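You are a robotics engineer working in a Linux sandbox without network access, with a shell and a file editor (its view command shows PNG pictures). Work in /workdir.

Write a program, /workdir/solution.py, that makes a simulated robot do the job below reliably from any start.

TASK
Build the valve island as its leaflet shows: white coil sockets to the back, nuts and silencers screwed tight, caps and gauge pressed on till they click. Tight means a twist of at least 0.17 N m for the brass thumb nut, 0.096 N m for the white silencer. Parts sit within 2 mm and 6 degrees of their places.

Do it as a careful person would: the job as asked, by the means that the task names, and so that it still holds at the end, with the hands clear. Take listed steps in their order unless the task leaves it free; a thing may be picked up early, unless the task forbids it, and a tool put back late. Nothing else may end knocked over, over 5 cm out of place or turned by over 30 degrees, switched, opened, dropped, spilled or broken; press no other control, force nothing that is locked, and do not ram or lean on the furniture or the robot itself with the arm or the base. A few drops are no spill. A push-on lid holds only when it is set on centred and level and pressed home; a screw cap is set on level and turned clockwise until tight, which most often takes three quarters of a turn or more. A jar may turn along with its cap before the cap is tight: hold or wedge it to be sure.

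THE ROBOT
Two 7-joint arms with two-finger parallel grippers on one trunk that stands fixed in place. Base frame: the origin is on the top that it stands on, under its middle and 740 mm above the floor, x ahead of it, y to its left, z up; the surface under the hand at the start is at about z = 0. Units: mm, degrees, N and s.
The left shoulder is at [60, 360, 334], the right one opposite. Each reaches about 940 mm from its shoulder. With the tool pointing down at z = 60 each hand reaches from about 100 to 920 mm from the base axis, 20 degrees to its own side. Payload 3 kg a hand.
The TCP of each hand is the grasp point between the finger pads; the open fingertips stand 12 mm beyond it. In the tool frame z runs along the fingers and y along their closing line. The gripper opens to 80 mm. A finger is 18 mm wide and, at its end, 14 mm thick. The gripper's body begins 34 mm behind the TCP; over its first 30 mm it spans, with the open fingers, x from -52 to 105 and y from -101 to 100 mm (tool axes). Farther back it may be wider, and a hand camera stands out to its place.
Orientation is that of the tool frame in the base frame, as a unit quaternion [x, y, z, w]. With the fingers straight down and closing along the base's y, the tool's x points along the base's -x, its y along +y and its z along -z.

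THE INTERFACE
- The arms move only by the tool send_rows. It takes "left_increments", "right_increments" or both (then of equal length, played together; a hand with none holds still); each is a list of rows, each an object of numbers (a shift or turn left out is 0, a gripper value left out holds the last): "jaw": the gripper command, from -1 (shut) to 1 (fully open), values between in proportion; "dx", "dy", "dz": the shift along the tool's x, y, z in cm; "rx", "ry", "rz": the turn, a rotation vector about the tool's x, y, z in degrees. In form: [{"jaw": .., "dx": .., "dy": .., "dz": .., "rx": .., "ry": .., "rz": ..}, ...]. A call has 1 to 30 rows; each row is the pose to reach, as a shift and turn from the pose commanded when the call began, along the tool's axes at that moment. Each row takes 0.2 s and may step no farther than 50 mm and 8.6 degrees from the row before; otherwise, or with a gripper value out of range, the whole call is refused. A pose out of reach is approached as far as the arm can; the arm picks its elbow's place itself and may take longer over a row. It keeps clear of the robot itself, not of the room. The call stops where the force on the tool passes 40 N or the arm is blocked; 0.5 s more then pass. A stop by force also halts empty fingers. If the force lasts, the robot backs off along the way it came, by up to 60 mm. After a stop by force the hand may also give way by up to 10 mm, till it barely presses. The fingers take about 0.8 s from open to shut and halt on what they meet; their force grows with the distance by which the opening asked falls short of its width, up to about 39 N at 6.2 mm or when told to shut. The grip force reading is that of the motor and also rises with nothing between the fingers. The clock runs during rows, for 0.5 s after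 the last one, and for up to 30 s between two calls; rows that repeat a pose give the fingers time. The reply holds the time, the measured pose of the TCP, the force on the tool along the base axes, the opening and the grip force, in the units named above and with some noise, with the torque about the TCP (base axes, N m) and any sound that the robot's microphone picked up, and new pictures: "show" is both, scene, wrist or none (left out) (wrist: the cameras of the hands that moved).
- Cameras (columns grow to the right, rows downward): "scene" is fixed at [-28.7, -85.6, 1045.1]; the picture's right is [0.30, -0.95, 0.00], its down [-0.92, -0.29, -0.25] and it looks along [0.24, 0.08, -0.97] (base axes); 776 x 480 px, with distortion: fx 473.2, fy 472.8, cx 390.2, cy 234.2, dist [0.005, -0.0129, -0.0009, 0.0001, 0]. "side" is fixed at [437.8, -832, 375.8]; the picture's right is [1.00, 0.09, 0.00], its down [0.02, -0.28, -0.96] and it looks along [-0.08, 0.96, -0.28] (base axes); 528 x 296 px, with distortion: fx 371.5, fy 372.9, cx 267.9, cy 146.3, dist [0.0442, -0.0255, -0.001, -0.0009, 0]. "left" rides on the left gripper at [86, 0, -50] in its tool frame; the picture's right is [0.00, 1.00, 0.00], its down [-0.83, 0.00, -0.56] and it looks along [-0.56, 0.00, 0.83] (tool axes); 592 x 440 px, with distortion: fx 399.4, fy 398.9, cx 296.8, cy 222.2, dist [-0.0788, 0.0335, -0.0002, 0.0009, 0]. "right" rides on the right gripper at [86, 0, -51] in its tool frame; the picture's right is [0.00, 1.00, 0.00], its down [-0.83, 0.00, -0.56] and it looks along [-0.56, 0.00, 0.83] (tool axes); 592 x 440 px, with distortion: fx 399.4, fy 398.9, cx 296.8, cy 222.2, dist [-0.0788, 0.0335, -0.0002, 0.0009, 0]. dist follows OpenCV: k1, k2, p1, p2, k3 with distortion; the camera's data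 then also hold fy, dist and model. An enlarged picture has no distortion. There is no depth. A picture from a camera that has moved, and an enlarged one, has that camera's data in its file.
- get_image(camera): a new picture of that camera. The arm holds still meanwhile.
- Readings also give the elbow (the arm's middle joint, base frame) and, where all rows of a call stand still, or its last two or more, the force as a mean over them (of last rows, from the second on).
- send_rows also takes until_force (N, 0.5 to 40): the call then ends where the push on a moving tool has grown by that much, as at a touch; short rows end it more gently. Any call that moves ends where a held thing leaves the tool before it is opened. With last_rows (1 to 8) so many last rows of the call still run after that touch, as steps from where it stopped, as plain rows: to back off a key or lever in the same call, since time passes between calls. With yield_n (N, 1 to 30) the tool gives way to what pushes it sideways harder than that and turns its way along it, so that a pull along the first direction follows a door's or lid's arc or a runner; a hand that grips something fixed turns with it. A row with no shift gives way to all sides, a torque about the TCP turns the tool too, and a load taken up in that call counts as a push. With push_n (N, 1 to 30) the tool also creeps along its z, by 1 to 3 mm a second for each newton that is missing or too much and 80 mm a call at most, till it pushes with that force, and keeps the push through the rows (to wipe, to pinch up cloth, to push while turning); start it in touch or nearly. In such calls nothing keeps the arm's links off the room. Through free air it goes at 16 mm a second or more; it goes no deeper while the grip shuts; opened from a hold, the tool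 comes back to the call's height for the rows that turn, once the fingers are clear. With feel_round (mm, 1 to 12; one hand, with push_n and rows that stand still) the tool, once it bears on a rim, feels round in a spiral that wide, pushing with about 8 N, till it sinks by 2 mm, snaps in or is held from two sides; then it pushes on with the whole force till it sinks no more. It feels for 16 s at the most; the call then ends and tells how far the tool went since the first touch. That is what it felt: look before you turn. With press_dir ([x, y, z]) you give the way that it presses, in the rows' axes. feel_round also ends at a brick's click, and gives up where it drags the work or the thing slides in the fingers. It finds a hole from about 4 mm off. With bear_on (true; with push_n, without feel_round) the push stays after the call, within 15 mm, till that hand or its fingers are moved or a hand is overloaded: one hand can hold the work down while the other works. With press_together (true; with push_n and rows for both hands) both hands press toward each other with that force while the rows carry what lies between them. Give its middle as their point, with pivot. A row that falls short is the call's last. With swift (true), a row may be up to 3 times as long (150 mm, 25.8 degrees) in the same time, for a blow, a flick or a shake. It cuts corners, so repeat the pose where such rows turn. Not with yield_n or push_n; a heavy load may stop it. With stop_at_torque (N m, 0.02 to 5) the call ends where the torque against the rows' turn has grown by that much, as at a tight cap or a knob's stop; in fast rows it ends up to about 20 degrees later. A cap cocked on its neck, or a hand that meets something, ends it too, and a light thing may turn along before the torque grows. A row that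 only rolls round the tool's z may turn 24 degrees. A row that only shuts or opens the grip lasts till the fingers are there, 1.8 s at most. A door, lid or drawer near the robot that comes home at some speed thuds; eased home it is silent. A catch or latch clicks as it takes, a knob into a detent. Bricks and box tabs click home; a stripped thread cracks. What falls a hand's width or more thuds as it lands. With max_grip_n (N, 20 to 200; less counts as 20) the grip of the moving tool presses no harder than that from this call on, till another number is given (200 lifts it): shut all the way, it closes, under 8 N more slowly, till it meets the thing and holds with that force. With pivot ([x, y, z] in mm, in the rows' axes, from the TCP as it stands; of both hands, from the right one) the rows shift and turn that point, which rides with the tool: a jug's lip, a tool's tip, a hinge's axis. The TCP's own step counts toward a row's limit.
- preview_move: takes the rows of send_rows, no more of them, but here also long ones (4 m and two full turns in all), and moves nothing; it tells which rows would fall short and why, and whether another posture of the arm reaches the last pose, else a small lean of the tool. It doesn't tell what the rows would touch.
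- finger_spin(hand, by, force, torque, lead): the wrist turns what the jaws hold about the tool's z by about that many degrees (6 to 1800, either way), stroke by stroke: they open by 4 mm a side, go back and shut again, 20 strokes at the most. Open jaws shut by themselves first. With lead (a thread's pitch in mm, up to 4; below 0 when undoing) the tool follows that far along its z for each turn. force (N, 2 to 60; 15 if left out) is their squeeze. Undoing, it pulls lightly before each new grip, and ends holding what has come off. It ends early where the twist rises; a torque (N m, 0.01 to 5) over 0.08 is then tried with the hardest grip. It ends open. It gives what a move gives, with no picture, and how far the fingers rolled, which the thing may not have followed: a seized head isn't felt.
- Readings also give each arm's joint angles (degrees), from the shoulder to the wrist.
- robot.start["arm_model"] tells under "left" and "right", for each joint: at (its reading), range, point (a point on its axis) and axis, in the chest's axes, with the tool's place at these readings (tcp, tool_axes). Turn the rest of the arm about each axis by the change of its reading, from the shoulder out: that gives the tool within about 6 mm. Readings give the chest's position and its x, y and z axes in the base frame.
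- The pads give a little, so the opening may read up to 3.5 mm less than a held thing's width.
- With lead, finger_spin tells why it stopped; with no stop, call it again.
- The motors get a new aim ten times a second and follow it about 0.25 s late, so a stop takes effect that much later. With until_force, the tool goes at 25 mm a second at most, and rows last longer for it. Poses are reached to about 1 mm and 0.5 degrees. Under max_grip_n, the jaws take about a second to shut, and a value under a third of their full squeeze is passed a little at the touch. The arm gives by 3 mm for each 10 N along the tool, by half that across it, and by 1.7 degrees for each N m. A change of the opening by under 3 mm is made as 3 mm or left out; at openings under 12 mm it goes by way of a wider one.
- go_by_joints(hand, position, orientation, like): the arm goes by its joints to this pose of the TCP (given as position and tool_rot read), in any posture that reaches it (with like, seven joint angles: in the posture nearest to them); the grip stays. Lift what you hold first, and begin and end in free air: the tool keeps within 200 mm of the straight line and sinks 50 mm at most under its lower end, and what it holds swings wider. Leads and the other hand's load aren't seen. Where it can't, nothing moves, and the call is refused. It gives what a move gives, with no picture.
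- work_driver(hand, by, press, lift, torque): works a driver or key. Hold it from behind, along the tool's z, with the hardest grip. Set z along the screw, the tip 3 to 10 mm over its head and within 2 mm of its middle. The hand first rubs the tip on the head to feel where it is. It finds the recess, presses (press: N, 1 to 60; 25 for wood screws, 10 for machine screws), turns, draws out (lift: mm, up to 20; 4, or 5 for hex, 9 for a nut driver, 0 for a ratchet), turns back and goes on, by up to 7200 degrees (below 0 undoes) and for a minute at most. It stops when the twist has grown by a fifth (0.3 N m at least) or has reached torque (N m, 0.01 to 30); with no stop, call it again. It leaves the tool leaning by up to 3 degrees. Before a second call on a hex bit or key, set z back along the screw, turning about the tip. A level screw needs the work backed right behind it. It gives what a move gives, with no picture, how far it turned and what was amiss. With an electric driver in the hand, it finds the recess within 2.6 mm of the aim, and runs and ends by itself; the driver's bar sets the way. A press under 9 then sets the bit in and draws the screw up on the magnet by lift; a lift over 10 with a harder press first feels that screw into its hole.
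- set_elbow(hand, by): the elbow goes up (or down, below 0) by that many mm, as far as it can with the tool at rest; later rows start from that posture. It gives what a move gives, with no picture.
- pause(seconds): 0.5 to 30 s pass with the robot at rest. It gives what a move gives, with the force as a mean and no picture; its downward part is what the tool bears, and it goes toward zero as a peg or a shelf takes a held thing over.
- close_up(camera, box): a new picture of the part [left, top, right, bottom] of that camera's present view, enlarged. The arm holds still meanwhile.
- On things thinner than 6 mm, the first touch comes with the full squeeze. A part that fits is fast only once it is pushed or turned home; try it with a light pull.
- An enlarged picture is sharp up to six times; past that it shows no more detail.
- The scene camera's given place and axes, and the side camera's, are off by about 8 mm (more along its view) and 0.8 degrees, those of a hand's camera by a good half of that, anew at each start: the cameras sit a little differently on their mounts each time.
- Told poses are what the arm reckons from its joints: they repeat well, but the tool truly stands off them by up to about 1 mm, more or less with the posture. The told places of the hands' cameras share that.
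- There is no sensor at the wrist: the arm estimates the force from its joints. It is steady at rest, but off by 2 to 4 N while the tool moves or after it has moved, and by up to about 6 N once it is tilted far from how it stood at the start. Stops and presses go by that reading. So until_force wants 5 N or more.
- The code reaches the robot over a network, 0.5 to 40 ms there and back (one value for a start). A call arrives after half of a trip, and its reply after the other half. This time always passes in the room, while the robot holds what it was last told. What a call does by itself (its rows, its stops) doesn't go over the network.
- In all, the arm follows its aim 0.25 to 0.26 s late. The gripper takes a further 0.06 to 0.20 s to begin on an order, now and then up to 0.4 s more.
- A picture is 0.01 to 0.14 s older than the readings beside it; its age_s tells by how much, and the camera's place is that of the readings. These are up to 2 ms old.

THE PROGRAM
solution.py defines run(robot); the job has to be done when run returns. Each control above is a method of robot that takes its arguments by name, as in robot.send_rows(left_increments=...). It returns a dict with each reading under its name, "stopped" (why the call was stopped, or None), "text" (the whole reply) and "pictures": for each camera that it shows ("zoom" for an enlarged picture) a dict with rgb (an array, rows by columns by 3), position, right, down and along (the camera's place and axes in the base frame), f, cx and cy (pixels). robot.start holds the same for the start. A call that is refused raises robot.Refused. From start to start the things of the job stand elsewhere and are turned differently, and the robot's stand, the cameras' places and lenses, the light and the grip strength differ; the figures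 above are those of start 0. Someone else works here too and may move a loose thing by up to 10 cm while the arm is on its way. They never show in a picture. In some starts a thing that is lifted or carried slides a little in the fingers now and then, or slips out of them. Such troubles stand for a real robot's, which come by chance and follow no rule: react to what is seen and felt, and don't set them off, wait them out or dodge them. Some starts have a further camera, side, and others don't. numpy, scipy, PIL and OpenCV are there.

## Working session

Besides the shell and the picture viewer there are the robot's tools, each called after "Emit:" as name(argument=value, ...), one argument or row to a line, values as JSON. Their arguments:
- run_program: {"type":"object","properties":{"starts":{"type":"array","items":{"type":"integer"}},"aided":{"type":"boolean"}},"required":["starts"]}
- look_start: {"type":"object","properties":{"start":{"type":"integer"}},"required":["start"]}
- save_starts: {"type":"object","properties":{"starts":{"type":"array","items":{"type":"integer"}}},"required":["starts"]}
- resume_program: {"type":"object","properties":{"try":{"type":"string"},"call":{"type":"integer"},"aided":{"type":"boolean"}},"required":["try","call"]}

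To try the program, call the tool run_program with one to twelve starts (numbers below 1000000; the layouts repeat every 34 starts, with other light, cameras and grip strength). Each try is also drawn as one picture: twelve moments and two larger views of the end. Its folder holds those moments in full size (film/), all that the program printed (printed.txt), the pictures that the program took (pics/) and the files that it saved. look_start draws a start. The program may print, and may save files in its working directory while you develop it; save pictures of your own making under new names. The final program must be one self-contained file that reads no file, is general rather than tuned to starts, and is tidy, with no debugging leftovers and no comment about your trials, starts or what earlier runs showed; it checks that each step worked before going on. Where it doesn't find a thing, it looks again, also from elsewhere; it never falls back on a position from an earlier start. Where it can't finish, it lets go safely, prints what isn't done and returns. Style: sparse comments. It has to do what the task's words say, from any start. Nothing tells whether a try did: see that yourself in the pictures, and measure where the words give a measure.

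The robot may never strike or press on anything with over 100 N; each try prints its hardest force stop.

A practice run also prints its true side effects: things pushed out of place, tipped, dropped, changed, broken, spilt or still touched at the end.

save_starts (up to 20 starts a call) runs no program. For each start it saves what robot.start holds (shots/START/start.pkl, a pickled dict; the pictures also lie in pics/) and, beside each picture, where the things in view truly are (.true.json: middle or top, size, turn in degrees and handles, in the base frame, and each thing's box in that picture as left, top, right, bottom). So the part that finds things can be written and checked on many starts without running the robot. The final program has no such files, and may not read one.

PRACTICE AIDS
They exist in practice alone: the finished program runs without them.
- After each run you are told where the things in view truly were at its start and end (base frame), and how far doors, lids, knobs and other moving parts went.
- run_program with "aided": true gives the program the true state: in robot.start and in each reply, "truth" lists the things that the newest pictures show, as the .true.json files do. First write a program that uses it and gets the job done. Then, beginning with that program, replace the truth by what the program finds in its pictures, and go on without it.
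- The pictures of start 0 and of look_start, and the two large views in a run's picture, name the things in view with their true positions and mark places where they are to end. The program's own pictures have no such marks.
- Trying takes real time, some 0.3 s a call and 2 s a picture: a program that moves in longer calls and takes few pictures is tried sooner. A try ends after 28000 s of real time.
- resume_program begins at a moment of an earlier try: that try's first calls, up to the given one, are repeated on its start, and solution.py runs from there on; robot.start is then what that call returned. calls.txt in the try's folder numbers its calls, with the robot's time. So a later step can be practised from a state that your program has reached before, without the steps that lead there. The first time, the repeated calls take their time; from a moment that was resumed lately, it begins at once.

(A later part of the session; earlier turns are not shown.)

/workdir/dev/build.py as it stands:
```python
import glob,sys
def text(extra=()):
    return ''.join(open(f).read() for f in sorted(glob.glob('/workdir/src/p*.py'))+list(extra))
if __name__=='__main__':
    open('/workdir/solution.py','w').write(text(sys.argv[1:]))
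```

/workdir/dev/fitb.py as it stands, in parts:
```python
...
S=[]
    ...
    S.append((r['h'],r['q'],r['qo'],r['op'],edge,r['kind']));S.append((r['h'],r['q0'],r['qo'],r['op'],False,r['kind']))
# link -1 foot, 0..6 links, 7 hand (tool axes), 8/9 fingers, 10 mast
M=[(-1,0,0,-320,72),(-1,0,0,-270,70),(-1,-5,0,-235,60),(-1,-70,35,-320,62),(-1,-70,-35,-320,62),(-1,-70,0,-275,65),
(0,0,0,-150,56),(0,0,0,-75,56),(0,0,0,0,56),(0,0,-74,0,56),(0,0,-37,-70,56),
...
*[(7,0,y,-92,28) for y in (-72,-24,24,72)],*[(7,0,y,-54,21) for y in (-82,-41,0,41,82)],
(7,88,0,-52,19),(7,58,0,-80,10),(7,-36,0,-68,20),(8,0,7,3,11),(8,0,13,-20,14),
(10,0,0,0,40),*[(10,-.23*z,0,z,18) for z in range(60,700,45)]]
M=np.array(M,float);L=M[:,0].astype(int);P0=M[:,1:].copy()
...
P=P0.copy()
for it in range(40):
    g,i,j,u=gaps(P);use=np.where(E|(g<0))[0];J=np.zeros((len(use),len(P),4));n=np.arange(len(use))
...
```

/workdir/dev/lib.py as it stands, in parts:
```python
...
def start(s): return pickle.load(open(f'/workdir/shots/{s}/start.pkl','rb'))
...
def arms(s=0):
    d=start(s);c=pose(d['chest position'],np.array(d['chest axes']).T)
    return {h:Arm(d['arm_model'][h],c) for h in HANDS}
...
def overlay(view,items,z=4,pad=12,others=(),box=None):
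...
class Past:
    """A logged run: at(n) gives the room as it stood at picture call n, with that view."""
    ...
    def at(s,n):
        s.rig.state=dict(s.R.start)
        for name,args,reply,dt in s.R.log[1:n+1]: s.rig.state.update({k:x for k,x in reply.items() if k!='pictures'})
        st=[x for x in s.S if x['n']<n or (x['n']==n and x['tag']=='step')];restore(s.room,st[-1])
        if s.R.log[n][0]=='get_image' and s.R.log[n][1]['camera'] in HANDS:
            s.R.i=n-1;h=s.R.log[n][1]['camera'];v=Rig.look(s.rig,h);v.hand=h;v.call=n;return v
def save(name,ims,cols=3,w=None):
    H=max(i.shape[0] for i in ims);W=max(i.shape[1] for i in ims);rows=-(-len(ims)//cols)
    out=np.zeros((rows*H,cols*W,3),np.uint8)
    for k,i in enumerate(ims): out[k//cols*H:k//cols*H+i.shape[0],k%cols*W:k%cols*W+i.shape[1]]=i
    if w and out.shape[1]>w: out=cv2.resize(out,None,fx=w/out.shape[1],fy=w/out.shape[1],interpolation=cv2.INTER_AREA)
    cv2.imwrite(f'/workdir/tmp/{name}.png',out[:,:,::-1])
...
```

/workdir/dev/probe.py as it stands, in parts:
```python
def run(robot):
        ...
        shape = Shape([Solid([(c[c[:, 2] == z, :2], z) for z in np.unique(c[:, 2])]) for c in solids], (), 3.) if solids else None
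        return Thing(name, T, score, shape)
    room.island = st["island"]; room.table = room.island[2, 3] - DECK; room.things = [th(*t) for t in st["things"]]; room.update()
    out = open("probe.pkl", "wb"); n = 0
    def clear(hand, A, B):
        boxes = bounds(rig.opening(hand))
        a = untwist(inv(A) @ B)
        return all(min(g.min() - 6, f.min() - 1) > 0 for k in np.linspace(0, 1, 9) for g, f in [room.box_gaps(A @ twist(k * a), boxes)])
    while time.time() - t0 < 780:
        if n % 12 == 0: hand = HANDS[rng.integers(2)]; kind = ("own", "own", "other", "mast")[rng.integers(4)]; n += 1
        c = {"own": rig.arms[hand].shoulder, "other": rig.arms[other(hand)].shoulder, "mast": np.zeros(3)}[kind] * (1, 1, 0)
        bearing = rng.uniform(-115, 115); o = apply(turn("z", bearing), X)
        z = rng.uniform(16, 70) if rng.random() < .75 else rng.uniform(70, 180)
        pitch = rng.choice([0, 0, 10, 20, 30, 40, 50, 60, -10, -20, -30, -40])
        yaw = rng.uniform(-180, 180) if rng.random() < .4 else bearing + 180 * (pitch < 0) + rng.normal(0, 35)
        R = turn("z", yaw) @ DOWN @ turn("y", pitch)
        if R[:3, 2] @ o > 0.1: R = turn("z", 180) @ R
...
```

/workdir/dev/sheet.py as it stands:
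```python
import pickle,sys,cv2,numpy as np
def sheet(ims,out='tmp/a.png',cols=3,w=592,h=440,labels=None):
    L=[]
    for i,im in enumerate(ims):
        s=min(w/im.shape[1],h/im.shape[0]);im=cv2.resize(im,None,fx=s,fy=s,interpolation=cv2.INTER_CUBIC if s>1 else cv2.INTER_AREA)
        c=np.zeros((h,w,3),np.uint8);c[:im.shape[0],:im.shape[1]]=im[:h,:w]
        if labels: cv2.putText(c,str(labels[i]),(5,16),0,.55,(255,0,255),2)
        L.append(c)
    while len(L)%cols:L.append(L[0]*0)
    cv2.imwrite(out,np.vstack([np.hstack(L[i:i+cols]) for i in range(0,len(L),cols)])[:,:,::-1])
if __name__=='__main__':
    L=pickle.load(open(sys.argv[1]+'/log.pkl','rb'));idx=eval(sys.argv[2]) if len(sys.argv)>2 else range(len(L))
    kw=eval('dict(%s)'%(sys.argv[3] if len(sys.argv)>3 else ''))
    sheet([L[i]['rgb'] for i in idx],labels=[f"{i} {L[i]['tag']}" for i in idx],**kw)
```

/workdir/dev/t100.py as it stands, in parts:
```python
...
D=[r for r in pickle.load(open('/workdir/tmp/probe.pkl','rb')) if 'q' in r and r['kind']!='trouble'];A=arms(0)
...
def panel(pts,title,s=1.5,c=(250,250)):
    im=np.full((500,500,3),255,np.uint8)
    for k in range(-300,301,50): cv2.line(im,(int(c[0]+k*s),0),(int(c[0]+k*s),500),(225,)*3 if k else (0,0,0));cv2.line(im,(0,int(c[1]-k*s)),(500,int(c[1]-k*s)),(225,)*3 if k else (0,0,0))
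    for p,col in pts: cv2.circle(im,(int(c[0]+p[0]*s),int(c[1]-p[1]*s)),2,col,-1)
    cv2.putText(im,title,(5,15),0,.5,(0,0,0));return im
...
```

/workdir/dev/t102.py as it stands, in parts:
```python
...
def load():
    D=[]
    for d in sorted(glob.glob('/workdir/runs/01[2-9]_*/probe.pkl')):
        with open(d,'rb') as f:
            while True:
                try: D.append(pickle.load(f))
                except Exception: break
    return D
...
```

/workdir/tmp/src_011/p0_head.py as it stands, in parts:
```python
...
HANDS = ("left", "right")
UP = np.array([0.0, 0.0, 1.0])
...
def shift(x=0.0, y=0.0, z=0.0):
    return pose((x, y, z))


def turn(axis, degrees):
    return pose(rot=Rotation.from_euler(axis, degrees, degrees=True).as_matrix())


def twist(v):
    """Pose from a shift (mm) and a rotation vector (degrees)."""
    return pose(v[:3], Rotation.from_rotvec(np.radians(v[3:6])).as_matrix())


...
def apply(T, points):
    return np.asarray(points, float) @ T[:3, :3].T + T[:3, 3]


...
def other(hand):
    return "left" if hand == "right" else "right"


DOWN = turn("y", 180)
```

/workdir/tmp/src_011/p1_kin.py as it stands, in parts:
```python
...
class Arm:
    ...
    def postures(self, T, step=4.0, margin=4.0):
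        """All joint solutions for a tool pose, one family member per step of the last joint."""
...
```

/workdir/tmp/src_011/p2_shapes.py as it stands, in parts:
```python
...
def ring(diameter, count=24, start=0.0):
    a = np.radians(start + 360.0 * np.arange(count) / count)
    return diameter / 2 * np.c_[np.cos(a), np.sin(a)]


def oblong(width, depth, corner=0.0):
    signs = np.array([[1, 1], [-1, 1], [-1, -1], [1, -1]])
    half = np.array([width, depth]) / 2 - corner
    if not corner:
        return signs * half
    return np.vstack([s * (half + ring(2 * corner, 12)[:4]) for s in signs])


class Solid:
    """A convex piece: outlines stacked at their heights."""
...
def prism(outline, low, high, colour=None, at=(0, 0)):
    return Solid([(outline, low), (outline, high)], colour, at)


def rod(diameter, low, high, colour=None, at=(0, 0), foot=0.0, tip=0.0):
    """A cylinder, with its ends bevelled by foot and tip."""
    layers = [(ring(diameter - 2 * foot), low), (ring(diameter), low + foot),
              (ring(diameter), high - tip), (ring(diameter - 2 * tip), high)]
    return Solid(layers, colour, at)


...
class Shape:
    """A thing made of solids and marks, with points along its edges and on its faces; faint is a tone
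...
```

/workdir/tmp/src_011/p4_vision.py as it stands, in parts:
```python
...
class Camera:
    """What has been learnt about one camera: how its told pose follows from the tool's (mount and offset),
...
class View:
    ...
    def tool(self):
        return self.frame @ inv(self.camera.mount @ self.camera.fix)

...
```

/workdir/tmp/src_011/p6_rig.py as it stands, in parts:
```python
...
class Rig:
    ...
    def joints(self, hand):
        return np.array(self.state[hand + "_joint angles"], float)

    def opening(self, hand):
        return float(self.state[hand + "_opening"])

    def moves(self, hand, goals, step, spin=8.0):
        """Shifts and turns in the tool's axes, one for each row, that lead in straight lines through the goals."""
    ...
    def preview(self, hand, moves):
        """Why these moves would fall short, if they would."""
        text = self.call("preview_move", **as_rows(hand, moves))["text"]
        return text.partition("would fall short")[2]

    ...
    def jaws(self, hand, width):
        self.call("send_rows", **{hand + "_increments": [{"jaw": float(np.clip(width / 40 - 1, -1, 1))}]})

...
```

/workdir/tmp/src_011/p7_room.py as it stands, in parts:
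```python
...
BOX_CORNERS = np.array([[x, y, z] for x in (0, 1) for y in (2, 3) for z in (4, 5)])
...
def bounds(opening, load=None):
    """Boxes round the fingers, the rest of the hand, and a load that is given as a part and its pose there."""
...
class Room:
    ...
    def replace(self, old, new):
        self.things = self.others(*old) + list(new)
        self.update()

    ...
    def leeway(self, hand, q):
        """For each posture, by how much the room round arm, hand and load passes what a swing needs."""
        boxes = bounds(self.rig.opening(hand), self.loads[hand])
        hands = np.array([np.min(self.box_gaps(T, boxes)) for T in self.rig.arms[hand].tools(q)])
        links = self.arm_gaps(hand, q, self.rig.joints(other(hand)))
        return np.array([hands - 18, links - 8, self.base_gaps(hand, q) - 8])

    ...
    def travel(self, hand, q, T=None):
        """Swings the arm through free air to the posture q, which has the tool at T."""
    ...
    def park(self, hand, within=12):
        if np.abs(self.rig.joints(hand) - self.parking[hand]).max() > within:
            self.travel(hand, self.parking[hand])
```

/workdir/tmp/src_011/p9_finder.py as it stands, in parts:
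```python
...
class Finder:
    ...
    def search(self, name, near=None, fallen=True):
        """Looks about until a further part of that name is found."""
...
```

```bash
cd /workdir/dev; python3 - <<'E'
s=open('probe.py').read()
a=s.index("    while time.time() - t0 < 780:")
s=s[:a]+'''    while time.time() - t0 < 400:
        hand = HANDS[rng.integers(2)] if n % 5 == 0 else hand; kind = ("own", "other", "other", "mast", "mast")[rng.integers(5)]
        c = {"own": rig.arms[hand].shoulder, "other": rig.arms[other(hand)].shoulder, "mast": np.zeros(3)}[kind] * (1, 1, 0)
        bearing = rng.uniform(-125, 125); o = apply(turn("z", bearing), X)
        pitch = rng.choice([20, 30, 40, 50, 60, -20, -30, -40]); R = turn("z", bearing + rng.normal(0, 25)) @ DOWN @ turn("y", pitch)
        if R[:3, 2] @ o > 0.1: R = turn("z", 180) @ R
        A = shift(*c + (150 if kind == "mast" else 200) * o + 130 * UP) @ R
        q, cost = room.postures(hand, A, 5)
        if not len(q) or room.leeway(hand, q[:1]).min() < -8: continue
        n += 1
        try:
            room.barred.clear(); room.park(other(hand)); rig.jaws(hand, rng.choice([20, 28, 32, 40, 60]))
            room.travel(hand, q[0], A)
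        except Trouble as e: continue
        for k in range(14):
            o2 = apply(turn("z", rng.normal(0, 20)), o); z = rng.uniform(12, 50); R2 = turn("z", rng.normal(0, 20)) @ R
            P = [shift(*c + r * o2 + z * UP) @ R2 for r in ((130, 20) if kind == "mast" else (180, 70))]
            m = rig.moves(hand, P, 10); text = rig.preview(hand, m)
            pickle.dump(dict(kind=kind, h=hand, q0=rig.joints(hand), T0=rig.tool(hand), rows=m, text=text, op=rig.opening(hand), qo=rig.joints(other(hand))), out); out.flush()
'''
open('probe2.py','w').write(s)
E
cd /workdir; python3 dev/build.py dev/probe2.py
```

```text
(no output)
```

Emit:
run_program(
  starts=[39,44,57],
  aided=true,
)

```text
start 39: the program ran to its end; ended at 354 s after 741 calls; force stops 0; side effects: none; picture: runs/013_start39/film.png
truly, at the start (base frame, mm): orange seal plate middle [359.0, 396.0, 17.0], turned -101.0 degrees; orange seal plate middle [349.0, 345.0, 17.0], turned -101.0 degrees; orange seal plate middle [339.0, 294.0, 17.0], turned -101.0 degrees; orange seal plate middle [329.0, 243.0, 17.0], turned -101.0 degrees; blue valve middle [88.0, 171.0, 35.0], turned -7.0 degrees; red valve middle [184.0, 92.0, 35.0], turned -177.0 degrees; green valve middle [205.0, 375.0, 35.0], turned 175.0 degrees; black blanking block middle [204.0, -98.0, 16.0], turned 101.0 degrees; clamp bar middle [413.0, 306.0, 18.0], turned -101.0 degrees; solenoid coil middle [178.0, -242.0, 14.0], turned 144.0 degrees; solenoid coil middle [289.0, -195.0, 14.0], turned -65.0 degrees; solenoid coil middle [400.0, -399.0, 14.0], turned -152.0 degrees; brass thumb nut middle [142.0, -150.0, 8.0], turned -13.0 degrees; brass thumb nut middle [225.0, -445.0, 8.0],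 turned -93.0 degrees; yellow coil cap middle [58.0, -100.0, 7.0], turned 161.0 degrees; yellow coil cap middle [310.0, -251.0, 7.0], turned 84.0 degrees
truly, at the end (base frame, mm): orange seal plate middle [359.0, 396.0, 17.0], turned -101.0 degrees; orange seal plate middle [349.0, 345.0, 17.0], turned -101.0 degrees; orange seal plate middle [339.0, 294.0, 17.0], turned -101.0 degrees; orange seal plate middle [329.0, 243.0, 17.0], turned -101.0 degrees; blue valve middle [88.0, 171.0, 35.0], turned -7.0 degrees; red valve middle [184.0, 92.0, 35.0], turned -177.0 degrees; green valve middle [205.0, 375.0, 35.0], turned 175.0 degrees; black blanking block middle [204.0, -98.0, 16.0], turned 101.0 degrees; clamp bar middle [413.0, 306.0, 18.0], turned -101.0 degrees; solenoid coil middle [178.0, -242.0, 14.0], turned 144.0 degrees; solenoid coil middle [289.0, -195.0, 14.0], turned -65.0 degrees; solenoid coil middle [400.0, -399.0, 14.0], turned -152.0 degrees; brass thumb nut middle [142.0, -150.0, 8.0], turned -13.0 degrees; brass thumb nut middle [225.0, -445.0, 8.0], turned -93.0 degrees; yellow coil cap middle [58.0, -100.0, 7.0], turned 161.0 degrees; yellow coil cap middle [310.0, -251.0, 7.0], turned 84.0 degrees

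start 44: the program ran to its end; ended at 402 s after 739 calls; force stops 1, the hardest at 40 N; side effects: none; picture: runs/013_start44/film.png
truly, at the start (base frame, mm): orange seal plate middle [368.0, 327.0, 17.0], turned -80.0 degrees; orange seal plate middle [377.0, 276.0, 17.0], turned -80.0 degrees; orange seal plate middle [386.0, 225.0, 17.0], turned -80.0 degrees; orange seal plate middle [395.0, 174.0, 17.0], turned -80.0 degrees; blue valve middle [244.0, 323.0, 35.0], turned 105.0 degrees; red valve middle [314.0, 496.0, 35.0], turned -49.0 degrees; green valve middle [124.0, 47.0, 35.0], turned -80.0 degrees; black blanking block middle [161.0, 301.0, 16.0], turned -175.0 degrees; clamp bar middle [450.0, 263.0, 18.0], turned -80.0 degrees; solenoid coil middle [276.0, -140.0, 14.0], turned -82.0 degrees; solenoid coil middle [223.0, -170.0, 14.0], turned -130.0 degrees; solenoid coil middle [344.0, -322.0, 14.0], turned -55.0 degrees; brass thumb nut middle [431.0, 55.0, 8.0], turned 86.0 degrees; brass thumb nut middle [250.0, -320.0, 8.0], turned 137.0 degrees; yellow coil cap middle [346.0, -13.0, 7.0], turned -47.0 degrees; yellow coil cap middle [259.0, -273.0, 7.0], turned -180.0 degrees
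truly, at the end (base frame, mm): orange seal plate middle [368.0, 327.0, 17.0], turned -80.0 degrees; orange seal plate middle [377.0, 276.0, 17.0], turned -80.0 degrees; orange seal plate middle [386.0, 225.0, 17.0], turned -80.0 degrees; orange seal plate middle [395.0, 174.0, 17.0], turned -80.0 degrees; blue valve middle [244.0, 323.0, 35.0], turned 105.0 degrees; red valve middle [314.0, 496.0, 35.0], turned -49.0 degrees; green valve middle [124.0, 47.0, 35.0], turned -80.0 degrees; black blanking block middle [161.0, 301.0, 16.0], turned -175.0 degrees; clamp bar middle [450.0, 263.0, 18.0], turned -80.0 degrees; solenoid coil middle [276.0, -140.0, 14.0], turned -82.0 degrees; solenoid coil middle [223.0, -170.0, 14.0], turned -130.0 degrees; solenoid coil middle [344.0, -322.0, 14.0], turned -55.0 degrees; brass thumb nut middle [431.0, 55.0, 8.0], turned 86.0 degrees; brass thumb nut middle [250.0, -320.0, 8.0], turned 137.0 degrees; yellow coil cap middle [346.0, -13.0, 7.0], turned -47.0 degrees; yellow coil cap middle [259.0, -273.0, 7.0], turned -180.0 degrees

start 57: the program ran to its end; ended at 314 s after 663 calls; force stops 0; side effects: none; picture: runs/013_start57/film.png
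truly, at the start (base frame, mm): orange seal plate middle [308.0, 400.0, 17.0], turned -122.0 degrees; orange seal plate middle [280.0, 356.0, 17.0], turned -122.0 degrees; orange seal plate middle [253.0, 312.0, 17.0], turned -122.0 degrees; orange seal plate middle [225.0, 267.0, 17.0], turned -122.0 degrees; blue valve middle [454.0, 50.0, 35.0], turned -60.0 degrees; red valve middle [471.0, 264.0, 35.0], turned -42.0 degrees; green valve middle [186.0, 139.0, 35.0], turned 109.0 degrees; black blanking block middle [378.0, 0.0, 16.0], turned -81.0 degrees; clamp bar middle [326.0, 297.0, 18.0], turned -122.0 degrees; solenoid coil middle [237.0, -180.0, 14.0], turned -92.0 degrees; solenoid coil middle [289.0, -213.0, 14.0], turned 78.0 degrees; solenoid coil middle [397.0, -362.0, 14.0], turned -107.0 degrees; brass thumb nut middle [467.0, -51.0, 8.0], turned -179.0 degrees; brass thumb nut middle [247.0, -310.0, 8.0], turned 110.0 degrees; yellow coil cap middle [223.0, -43.0, 7.0], turned -40.0 degrees; yellow coil cap middle [339.0, -230.0, 7.0], turned 86.0 degrees
truly, at the end (base frame, mm): orange seal plate middle [308.0, 400.0, 17.0], turned -122.0 degrees; orange seal plate middle [280.0, 356.0, 17.0], turned -122.0 degrees; orange seal plate middle [253.0, 312.0, 17.0], turned -122.0 degrees; orange seal plate middle [225.0, 267.0, 17.0], turned -122.0 degrees; blue valve middle [454.0, 50.0, 35.0], turned -60.0 degrees; red valve middle [471.0, 264.0, 35.0], turned -42.0 degrees; green valve middle [186.0, 139.0, 35.0], turned 109.0 degrees; black blanking block middle [378.0, 0.0, 16.0], turned -81.0 degrees; clamp bar middle [326.0, 297.0, 18.0], turned -122.0 degrees; solenoid coil middle [237.0, -180.0, 14.0], turned -92.0 degrees; solenoid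 coil middle [289.0, -213.0, 14.0], turned 78.0 degrees; solenoid coil middle [397.0, -362.0, 14.0], turned -107.0 degrees; brass thumb nut middle [467.0, -51.0, 8.0], turned -179.0 degrees; brass thumb nut middle [247.0, -310.0, 8.0], turned 110.0 degrees; yellow coil cap middle [223.0, -43.0, 7.0], turned -40.0 degrees; yellow coil cap middle [339.0, -230.0, 7.0], turned 86.0 degrees
```

```bash
cd /workdir/dev; rm -f ../tmp/a.png; cat > t103.py <<'E'
from lib import *
exec(open('t100.py').read().split("def panel")[1].split("P={")[0].join(["def panel",""]))
A=arms(0);D=[]
for d in glob.glob('/workdir/runs/013_*/probe.pkl'):
    with open(d,'rb') as f:
        while True:
            try: D.append(pickle.load(f))
            except Exception: break
P={'base':[],'mast':[]};out=[]
for r in D:
    m=re.search(r"row (\d+): (.*?); short by ([\d.]+) mm and ([\d.]+)",r['text'])
    if not m or 'body' not in m[2] or int(m[1])<2: continue
    k=int(m[1])-1;a,b=r['rows'][k-1],r['rows'][k];step=np.linalg.norm((b-a)[:3]);T=r['T0']@twist(b+(a-b)*float(m[3])/step)
    if T[2,3]>60: continue
    out.append((r['h'],T,r['op'],r['q0'],r['qo'],r['kind']))
    pts=apply(T,bounds(r['op'])[:11][:,BOX_CORNERS].reshape(-1,3));c={'own':A[r['h']].shoulder,'other':A[other(r['h'])].shoulder,'mast':np.zeros(3)}[r['kind']]*(1,1,0);p=pts-c
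    i=np.argmin(np.hypot(p[:,0],p[:,1]));col=((255,0,0),(0,0,255),(0,160,0),(200,0,200))[0 if i<48 else 1 if i<64 else 2 if i<72 else 3]
    P['mast' if r['kind']=='mast' else 'base'].append((p[i],col))
pickle.dump(out,open('/workdir/tmp/low.pkl','wb'));print(len(out))
save('a',[panel(P[k],k+' xy') for k in P]+[panel([((np.hypot(*p[:2]),p[2]),c) for p,c in P[k]],k+' r-z',3,(20,480)) for k in P],2)
E
timeout 500 python3 t103.py
```

```text
1323
```

View /workdir/tmp/a.png

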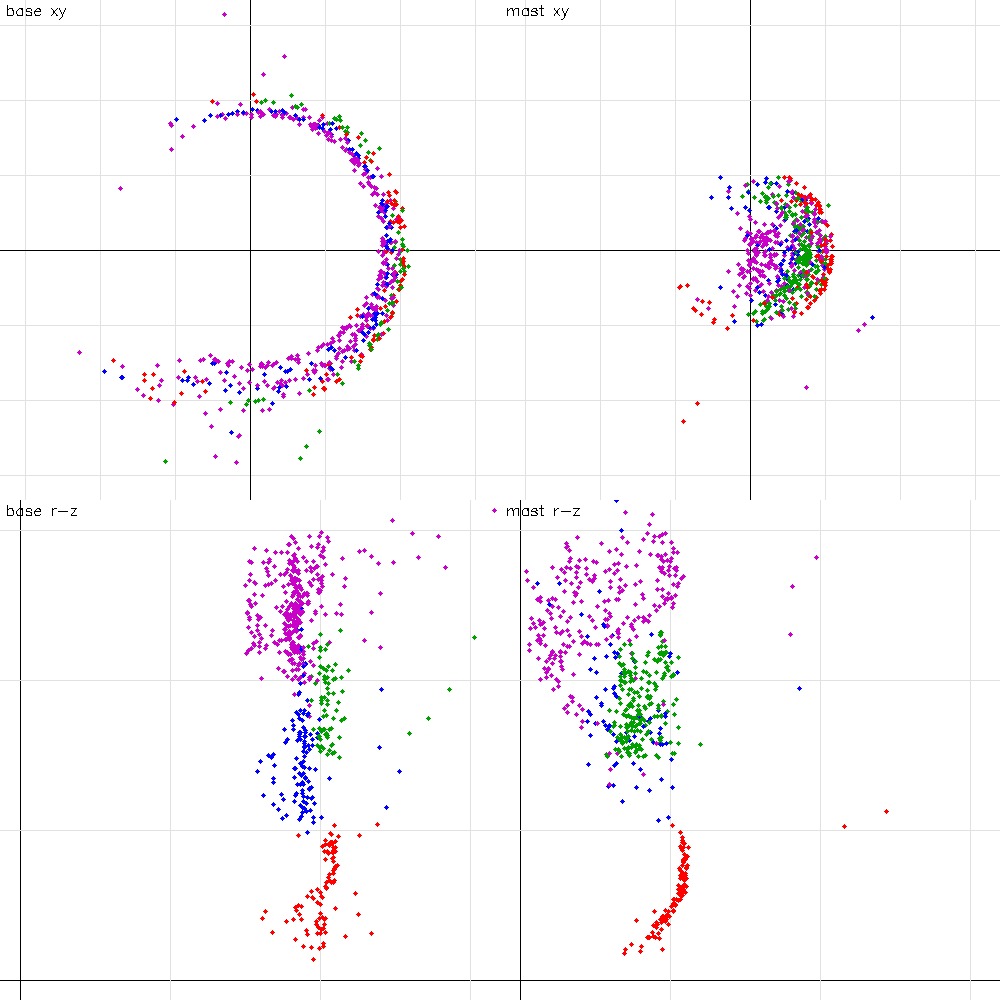

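```bash
cd /workdir/dev; python3 - <<'E'
s=open('fitb.py').read()
s=s.replace("# link -1 foot","""for h,T,op,q0,qo,kind in pickle.load(open('/workdir/tmp/low.pkl','rb')):
    q=A[h].postures(T,3.,0.)
    if len(q) and np.linalg.norm(q-q0,axis=1).min()<60: S.append((h,q[np.argmin(np.linalg.norm(q-q0,axis=1))],qo,op,True,kind))
# link -1 foot""")
s=s.replace("(-1,0,0,-320,72),(-1,0,0,-270,70),(-1,-5,0,-235,60),(-1,-70,35,-320,62),(-1,-70,-35,-320,62),(-1,-70,0,-275,65)","(-1,0,0,-292,73),(-1,0,0,-260,73),(-1,0,0,-225,73),(-1,-50,10,-300,65),(-1,-70,0,-275,70)")
s=s.replace("(7,88,0,-52,19),(7,58,0,-80,10),(7,-36,0,-68,20),(8,0,7,3,11),(8,0,13,-20,14),","(7,91,0,-62,13),(7,80,0,-48,13),(7,-30,0,-55,24),(7,-30,0,-80,20),(8,0,8,4,9),(8,0,14,-20,13),")
s=s.replace("(10,0,0,0,40),*[(10,-.23*z,0,z,18) for z in range(60,700,45)]","(10,0,0,36,22),(10,0,0,78,7),*[(10,20-.23*z,0,z,0) for z in range(120,700,35)]")
s=s.replace("range(40)","range(53)").replace("20-it","20-it/2")
open('fitb3.py','w').write(s)
E
timeout 550 python3 fitb3.py | sed -e 's/  */ /g' -e 's/\. / /g'
```

```text
0 [-33 -23 -6 0 5 10 19.] [-55 -43.]
13 [-12 -8 -2 0 3 7 12.] [-18 -6.]
26 [-12 -7 -2 0 2 7 12.] [-23 -6.]
39 [-13 -8 -2 0 2 7 13.] [-26 -6.]
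52 [-13 -8 -2 0 2 7 13.] [-27 -6.]
(2, 10, '') 4 [-1 -1 1 1.]; (3, 10, '') 3 [-3 -2 0 0.]; (4, -1, '') 1 [32 32 32 32.]; (4, 0, '') 67 [-5 -3 8 17.]; (4, 0, 'o') 32 [-4 -3 3 4.]; (4, 1, 'o') 1 [1 1 1 1.]; (4, 10, '') 50 [-17 -8 6 8.]; (5, -1, '') 3 [-40 -32 3 4.]; (5, -1, 'o') 1 [3 3 3 3.]; (5, 0, '') 37 [-4 -3 5 6.]; (5, 0, 'o') 19 [-3 -1 4 5.]; (5, 1, '') 92 [-4 -2 7 14.]; (5, 1, 'o') 11 [-12 -9 1 8.]; (5, 10, '') 34 [-27 -13 6 14.]; (7, -1, '') 256 [-15 -9 6 35.]; (7, -1, 'o') 483 [-14 -3 6 14.]; (7, 0, '') 24 [-6 -4 8 16.]; (7, 0, 'o') 53 [-8 -4 4 14.]; (7, 1, '') 14 [-0 -0 20 21.]; (7, 1, 'o') 20 [-5 -3 2 4.]; (7, 10, '') 309 [-9 -3 4 39.]; (8, -1, '') 205 [-17 -10 3 10.]; (8, -1, 'o') 205 [-18 -3 5 9.]; (8, 0, 'o') 1 [1 1 1 1.]; (8, 10, '') 497 [-18 -6 3 15.]
-1[3, 3, -275, 76]x255; -1[10, -11, -230, 66]x431; -1[7, 7, -224, 71]x367; -1[-50, 12, -300, 65]x0; -1[-69, 4, -262, 76]x63; 0[-4, 0, -146, 43]x18; 0[-24, 11, -72, 49]x1; 0[-5, 3, 6, 56]x10; 0[-10, -76, 8, 47]x176; 0[-7, -64, -20, 42]x24; 1[0, 75, 19, 54]x136; 1[0, 0, 70, 56]x0; 1[0, 0, 140, 56]x0; 1[0, 37, 70, 56]x0; 2[0, 0, 250, 56]x0; 2[82, 0, 316, 56]x0; 2[79, 51, 318, 55]x4; 2[41, 28, 283, 56]x0; 3[82, -56, 316, 56]x0; 3[6, 0, 386, 54]x3; 3[41, -28, 350, 56]x0; 4[-12, -3, 493, 52]x4; 4[-2, 15, 549, 52]x3; 4[24, 9, 546, 47]x63; 4[8, 88, 722, 32]x78; 5[10, 0, 708, 60]x118; 5[-44, 0, 700, 46]x0; 5[-81, 2, 661, 43]x32; 5[-81, -6, 701, 45]x43; 7[3, -5, -141, 41]x12; 7[-8, 76, -114, 19]x11; 7[-4, -64, -109, 23]x7; 7[-4, -71, -94, 24]x5; 7[0, -24, -92, 28]x0; 7[0, 19, -91, 29]x2; 7[2, 66, -82, 26]x10; 7[1, -81, -53, 19]x198; 7[0, -41, -54, 21]x1; 7[0, 0, -54, 21]x0; 7[3, 40, -54, 22]x1; 7[0, 83, -50, 18]x186; 7[96, -8, -61, 4]x237; 7[98, 7, -62, 4]x259; 7[-25, 2, -61, 28]x211; 7[-27, -4, -79, 19]x2; 8[0, 9, 7, 6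]x869; 8[-3, 10, -25, 12]x9; 10[4, -2, 31, 24]x508; 10[-1, 0, 83, 9]x130; 10[-7, 0, 130, -5]x70; 10[-14, 1, 161, -4]x48; 10[-20, 1, 186, -5]x40; 10[-18, 19, 222, -22]x26; 10[-34, -1, 257, -7]x34; 10[-30, 2, 275, -12]x14; 10[-63, 9, 362, -11]x2; 10[-71, 0, 365, -4]x0; 10[-65, -6, 405, -2]x9; 10[-85, 1, 431, -2]x0; 10[-91, -6, 476, -2]x3; 10[-94, -2, 505, 1]x3; 10[-104, 0, 540, 0]x0; 10[-112, 0, 575, 0]x0; 10[-120, 0, 610, 0]x0; 10[-128, 0, 645, 0]x0; 10[-136, 0, 680, 0]x0
```

```bash
cd /workdir/dev; sed -n 1,124p ../src/p2_shapes.py | grep -v "^\s*$" | head -112; grep -n "def \|^class " ../src/p3_parts.py; sed -n 1,30p ../src/p3_parts.py
```

```text
# ---------------------------------------------------------------- shapes
def ring(diameter, count=24, start=0.0):
    a = np.radians(start + 360.0 * np.arange(count) / count)
    return diameter / 2 * np.c_[np.cos(a), np.sin(a)]
def oblong(width, depth, corner=0.0):
    signs = np.array([[1, 1], [-1, 1], [-1, -1], [1, -1]])
    half = np.array([width, depth]) / 2 - corner
    if not corner:
        return signs * half
    return np.vstack([s * (half + ring(2 * corner, 12)[:4]) for s in signs])
class Solid:
    """A convex piece: outlines stacked at their heights."""
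    def __init__(self, layers, colour=None, at=(0, 0)):
        self.corners = np.vstack([np.c_[outline + at, np.full(len(outline), z)] for outline, z in layers])
        self.colour = colour
        self.hull = ConvexHull(self.corners)
        self.planes = np.unique(self.hull.equations.round(5), axis=0)
    def edges(self, spacing):
        """Rows of point, step to the next point, and the normals of the two faces that meet there."""
        rows, normals = [], self.hull.equations[:, :3]
        for i, neighbours in enumerate(self.hull.neighbors):
            for k, j in enumerate(neighbours):
                if j > i and normals[i] @ normals[j] < 0.9995:
                    a, b = self.corners[np.delete(self.hull.simplices[i], k)]
                    n = max(1, round(np.linalg.norm(b - a) / spacing))
                    rows += [[a + (b - a) * (m + 0.5) / n, (b - a) / n, normals[i], normals[j]] for m in range(n)]
        return rows
    def skin(self, spacing):
        """Rows of point and normal, spread evenly over the faces."""
        a, b, c = self.corners[self.hull.simplices].transpose(1, 0, 2)
        area = np.cumsum(np.linalg.norm(np.cross(b - a, c - a), axis=1) / 2)
        n = np.arange(int(area[-1] / spacing ** 2) + 8) + 0.5
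        face = np.searchsorted(area, n / len(n) * area[-1])
        r, s = np.sqrt(n * 0.7548777 % 1)[:, None], (n * 0.5698403 % 1)[:, None]
        return np.stack([a[face] * (1 - r) + b[face] * r * (1 - s) + c[face] * r * s,
                         self.hull.equations[face, :3]], 1)
def prism(outline, low, high, colour=None, at=(0, 0)):
    return Solid([(outline, low), (outline, high)], colour, at)
def rod(diameter, low, high, colour=None, at=(0, 0), foot=0.0, tip=0.0):
    """A cylinder, with its ends bevelled by foot and tip."""
    layers = [(ring(diameter - 2 * foot), low), (ring(diameter), low + foot),
              (ring(diameter), high - tip), (ring(diameter - 2 * tip), high)]
    return Solid(layers, colour, at)
def hole(diameter, z, at=(0, 0), facing=1):
    """Edge rows of a dark round mark on a level face."""
    rim = np.c_[ring(diameter, 16), np.zeros(16)]
    return [[p + (*at, z), np.cross(UP, p) * np.pi / 8, facing * UP, facing * UP] for p in rim]
class Shape:
    """A thing made of solids and marks, with points along its edges and on its faces; faint is a tone
    whose edges hardly show, and rounding is the radius of its edges."""
    def __init__(self, solids, holes=(), spacing=2.0, faint="", rounding=0.0):
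        self.solids, self.planes, self.rounding = solids, np.vstack([s.planes for s in solids]), rounding
        self.firsts = np.cumsum([0] + [len(s.planes) for s in solids[:-1]])
        groups = [(s.edges(spacing), s.colour) for s in solids] + [(h, "hole") for h in holes]
        edges = np.array([row for rows, _ in groups for row in rows])
        tones = np.array([TONES.index(colour) for rows, colour in groups for _ in rows])
        keep = self.depth(edges[:, 0] + 0.3 * unit(edges[:, 2] + edges[:, 3])) > 0
        self.edges, self.edge_tones = edges[keep], tones[keep]
        self.edge_weights = np.array([0.25 if tone == faint else 1.0 for tone in TONES])[self.edge_tones]
        bend = (self.edges[:, 2] * self.edges[:, 3]).sum(1)
        self.inward = -self.edges[:, 2:].sum(1) / (1 + bend[:, None])
        end = abs(self.edges[:, 2:, 2]).max(1) > 0.99
        self.bevelled = end & (bend >= 0.5) & (bend < 0.8)
        self.sharp = (bend < 0.5) | self.bevelled | (self.edge_tones == TONES.index("hole"))
        skins = [s.skin(1.5 * spacing) for s in solids]
        skin = np.vstack(skins)
        tones = np.concatenate([np.full(len(k), TONES.index(s.colour)) for k, s in zip(skins, solids)])
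        keep = self.depth(skin[:, 0] + 0.3 * skin[:, 1]) > 0
        for rows in holes:
            rim = np.array(rows)[:, 0]
            keep &= np.linalg.norm(skin[:, 0] - rim.mean(0), axis=1) > np.linalg.norm(rim[0] - rim.mean(0)) + 0.5
        self.skin, self.skin_tones = skin[keep], tones[keep]
        self.corners = np.vstack([s.corners for s in solids])
        self.middle = (self.corners.min(0) + self.corners.max(0)) / 2
        self.radius = np.linalg.norm(self.corners - self.middle, axis=1).max()
        points = np.vstack([self.corners, self.edges[:, 0], self.skin[:, 0]])
        self.cloud = points[np.unique(np.floor(points / 3), axis=0, return_index=True)[1]]
        cell = max(self.radius / 4, 14)
        centres = (np.unique(np.floor(points / cell), axis=0) + 0.5) * cell
        self.cover = np.c_[centres, np.full(len(centres), 0.87 * cell)]
    def depth(self, points):
        """About the distance of each point from the shape; below zero inside."""
        return np.maximum.reduceat(points @ self.planes[:, :3].T + self.planes[:, 3], self.firsts, axis=-1).min(-1)
    def hides(self, points, eye):
        """Whether the shape lies between each point and the eye."""
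        here = points @ self.planes[:, :3].T + self.planes[:, 3] + 0.15
        there = self.planes[:, :3] @ eye + self.planes[:, 3]
        t = here / (here - there + 1e-12)
        enter = np.maximum.reduceat(np.where(here > there, t, 0), self.firsts, axis=1)
        leave = np.minimum.reduceat(np.where(here < there, t, 1), self.firsts, axis=1)
        return (np.maximum(enter, 0) < np.minimum(leave, 1)).any(1)
class Balls:
    """Part of the robot, as far as it blocks the view."""
    def __init__(self, centres, radii):
        self.centres, self.radii, self.cover = centres, radii, np.c_[centres, radii]
    def hides(self, points, eye):
        way, off = unit(points - eye), self.centres - eye
        along = way @ off.T
        return ((along > 0) & ((off * off).sum(1) - along ** 2 < self.radii ** 2)).any(1)
18:def through(diameter, height, at=(0, 0)):
22:def valve(colour):
64:class Kind:
68:    def __init__(self, count, patches, period, fallen):
88:class Thing:
89:    def __init__(self, name, T, score=1.0, shape=None):
96:    def centre(self):
100:    def loose(self):
104:def posed(things):
108:def resting(shape, T, level):


# ---------------------------------------------------------------- the kit

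TONES = [None, "hole", "black", "white", "orange", "red", "green", "blue", "brass", "yellow"]

# The island's frame has x to the right, y to the back and its origin on the manifold's top.
STATIONS = (-51.0, -17.0, 17.0, 51.0)
STUDS = ((-88.0, -15.0), (88.0, -15.0))
EXHAUSTS = ((128.0, -23.0), (128.0, 23.0))
GAUGE_PORT = (-128.0, 0.0)
PORTS = [(u, v) for u in STATIONS for v in (-9.0, 0.0, 9.0)]
DECK, RAILS, RACK_GAP, STEM_BACK = 28.0, 14.0, 71.0, 13.0
HOLDER_HOLES = (0.0, -60.3, 60.3)
IN_HOLDER = {"silencer": shift(), "gauge": shift(z=-10)}


def through(diameter, height, at=(0, 0)):
    return [hole(diameter, height, at), hole(diameter, 0, at, -1)]


def valve(colour):
    return Shape([prism(oblong(21.5, 52), 0, 32.3, colour), rod(9, 32.3, 69, at=(0, STEM_BACK), tip=1.5)],
                 rounding=1.0)


SHAPES = {
    "manifold": Shape([prism(oblong(300, 80, 1.5), -DECK, 0)]
                      + [rod(4, 0, 12, at=(u, v), tip=1.2) for u in STATIONS for v in (-19, 19)]
                      + [rod(6, 0, 55.5, at=p, tip=1) for p in STUDS],
```

```bash
cd /workdir/dev; rm -f ../tmp/a.png; cat > t104.py <<'E'
from lib import *
M=Shape([rod(100,0,30),rod(64,30,72),prism(oblong(150,54),72,88,at=(-28,0)),Solid([(ring(34,12)+(-10,0),88),(ring(34,12)+(-100,0),480)])],spacing=5)
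P=Past('011_start53');ims=[overlay(P.at(n),[(M,np.eye(4))],z=3,pad=25) for n in (766,32,59)]
for s in (13,21):
    d=start(s);ims.append(overlay(View(d['pictures']['side'],Camera()),[(M,np.eye(4))],z=5,box=(110,90,230,215)))
save('a',[cv2.resize(i,None,fx=500/max(i.shape),fy=500/max(i.shape)) for i in ims],3)
E
timeout 500 python3 t104.py
```

```text
(no output)
```

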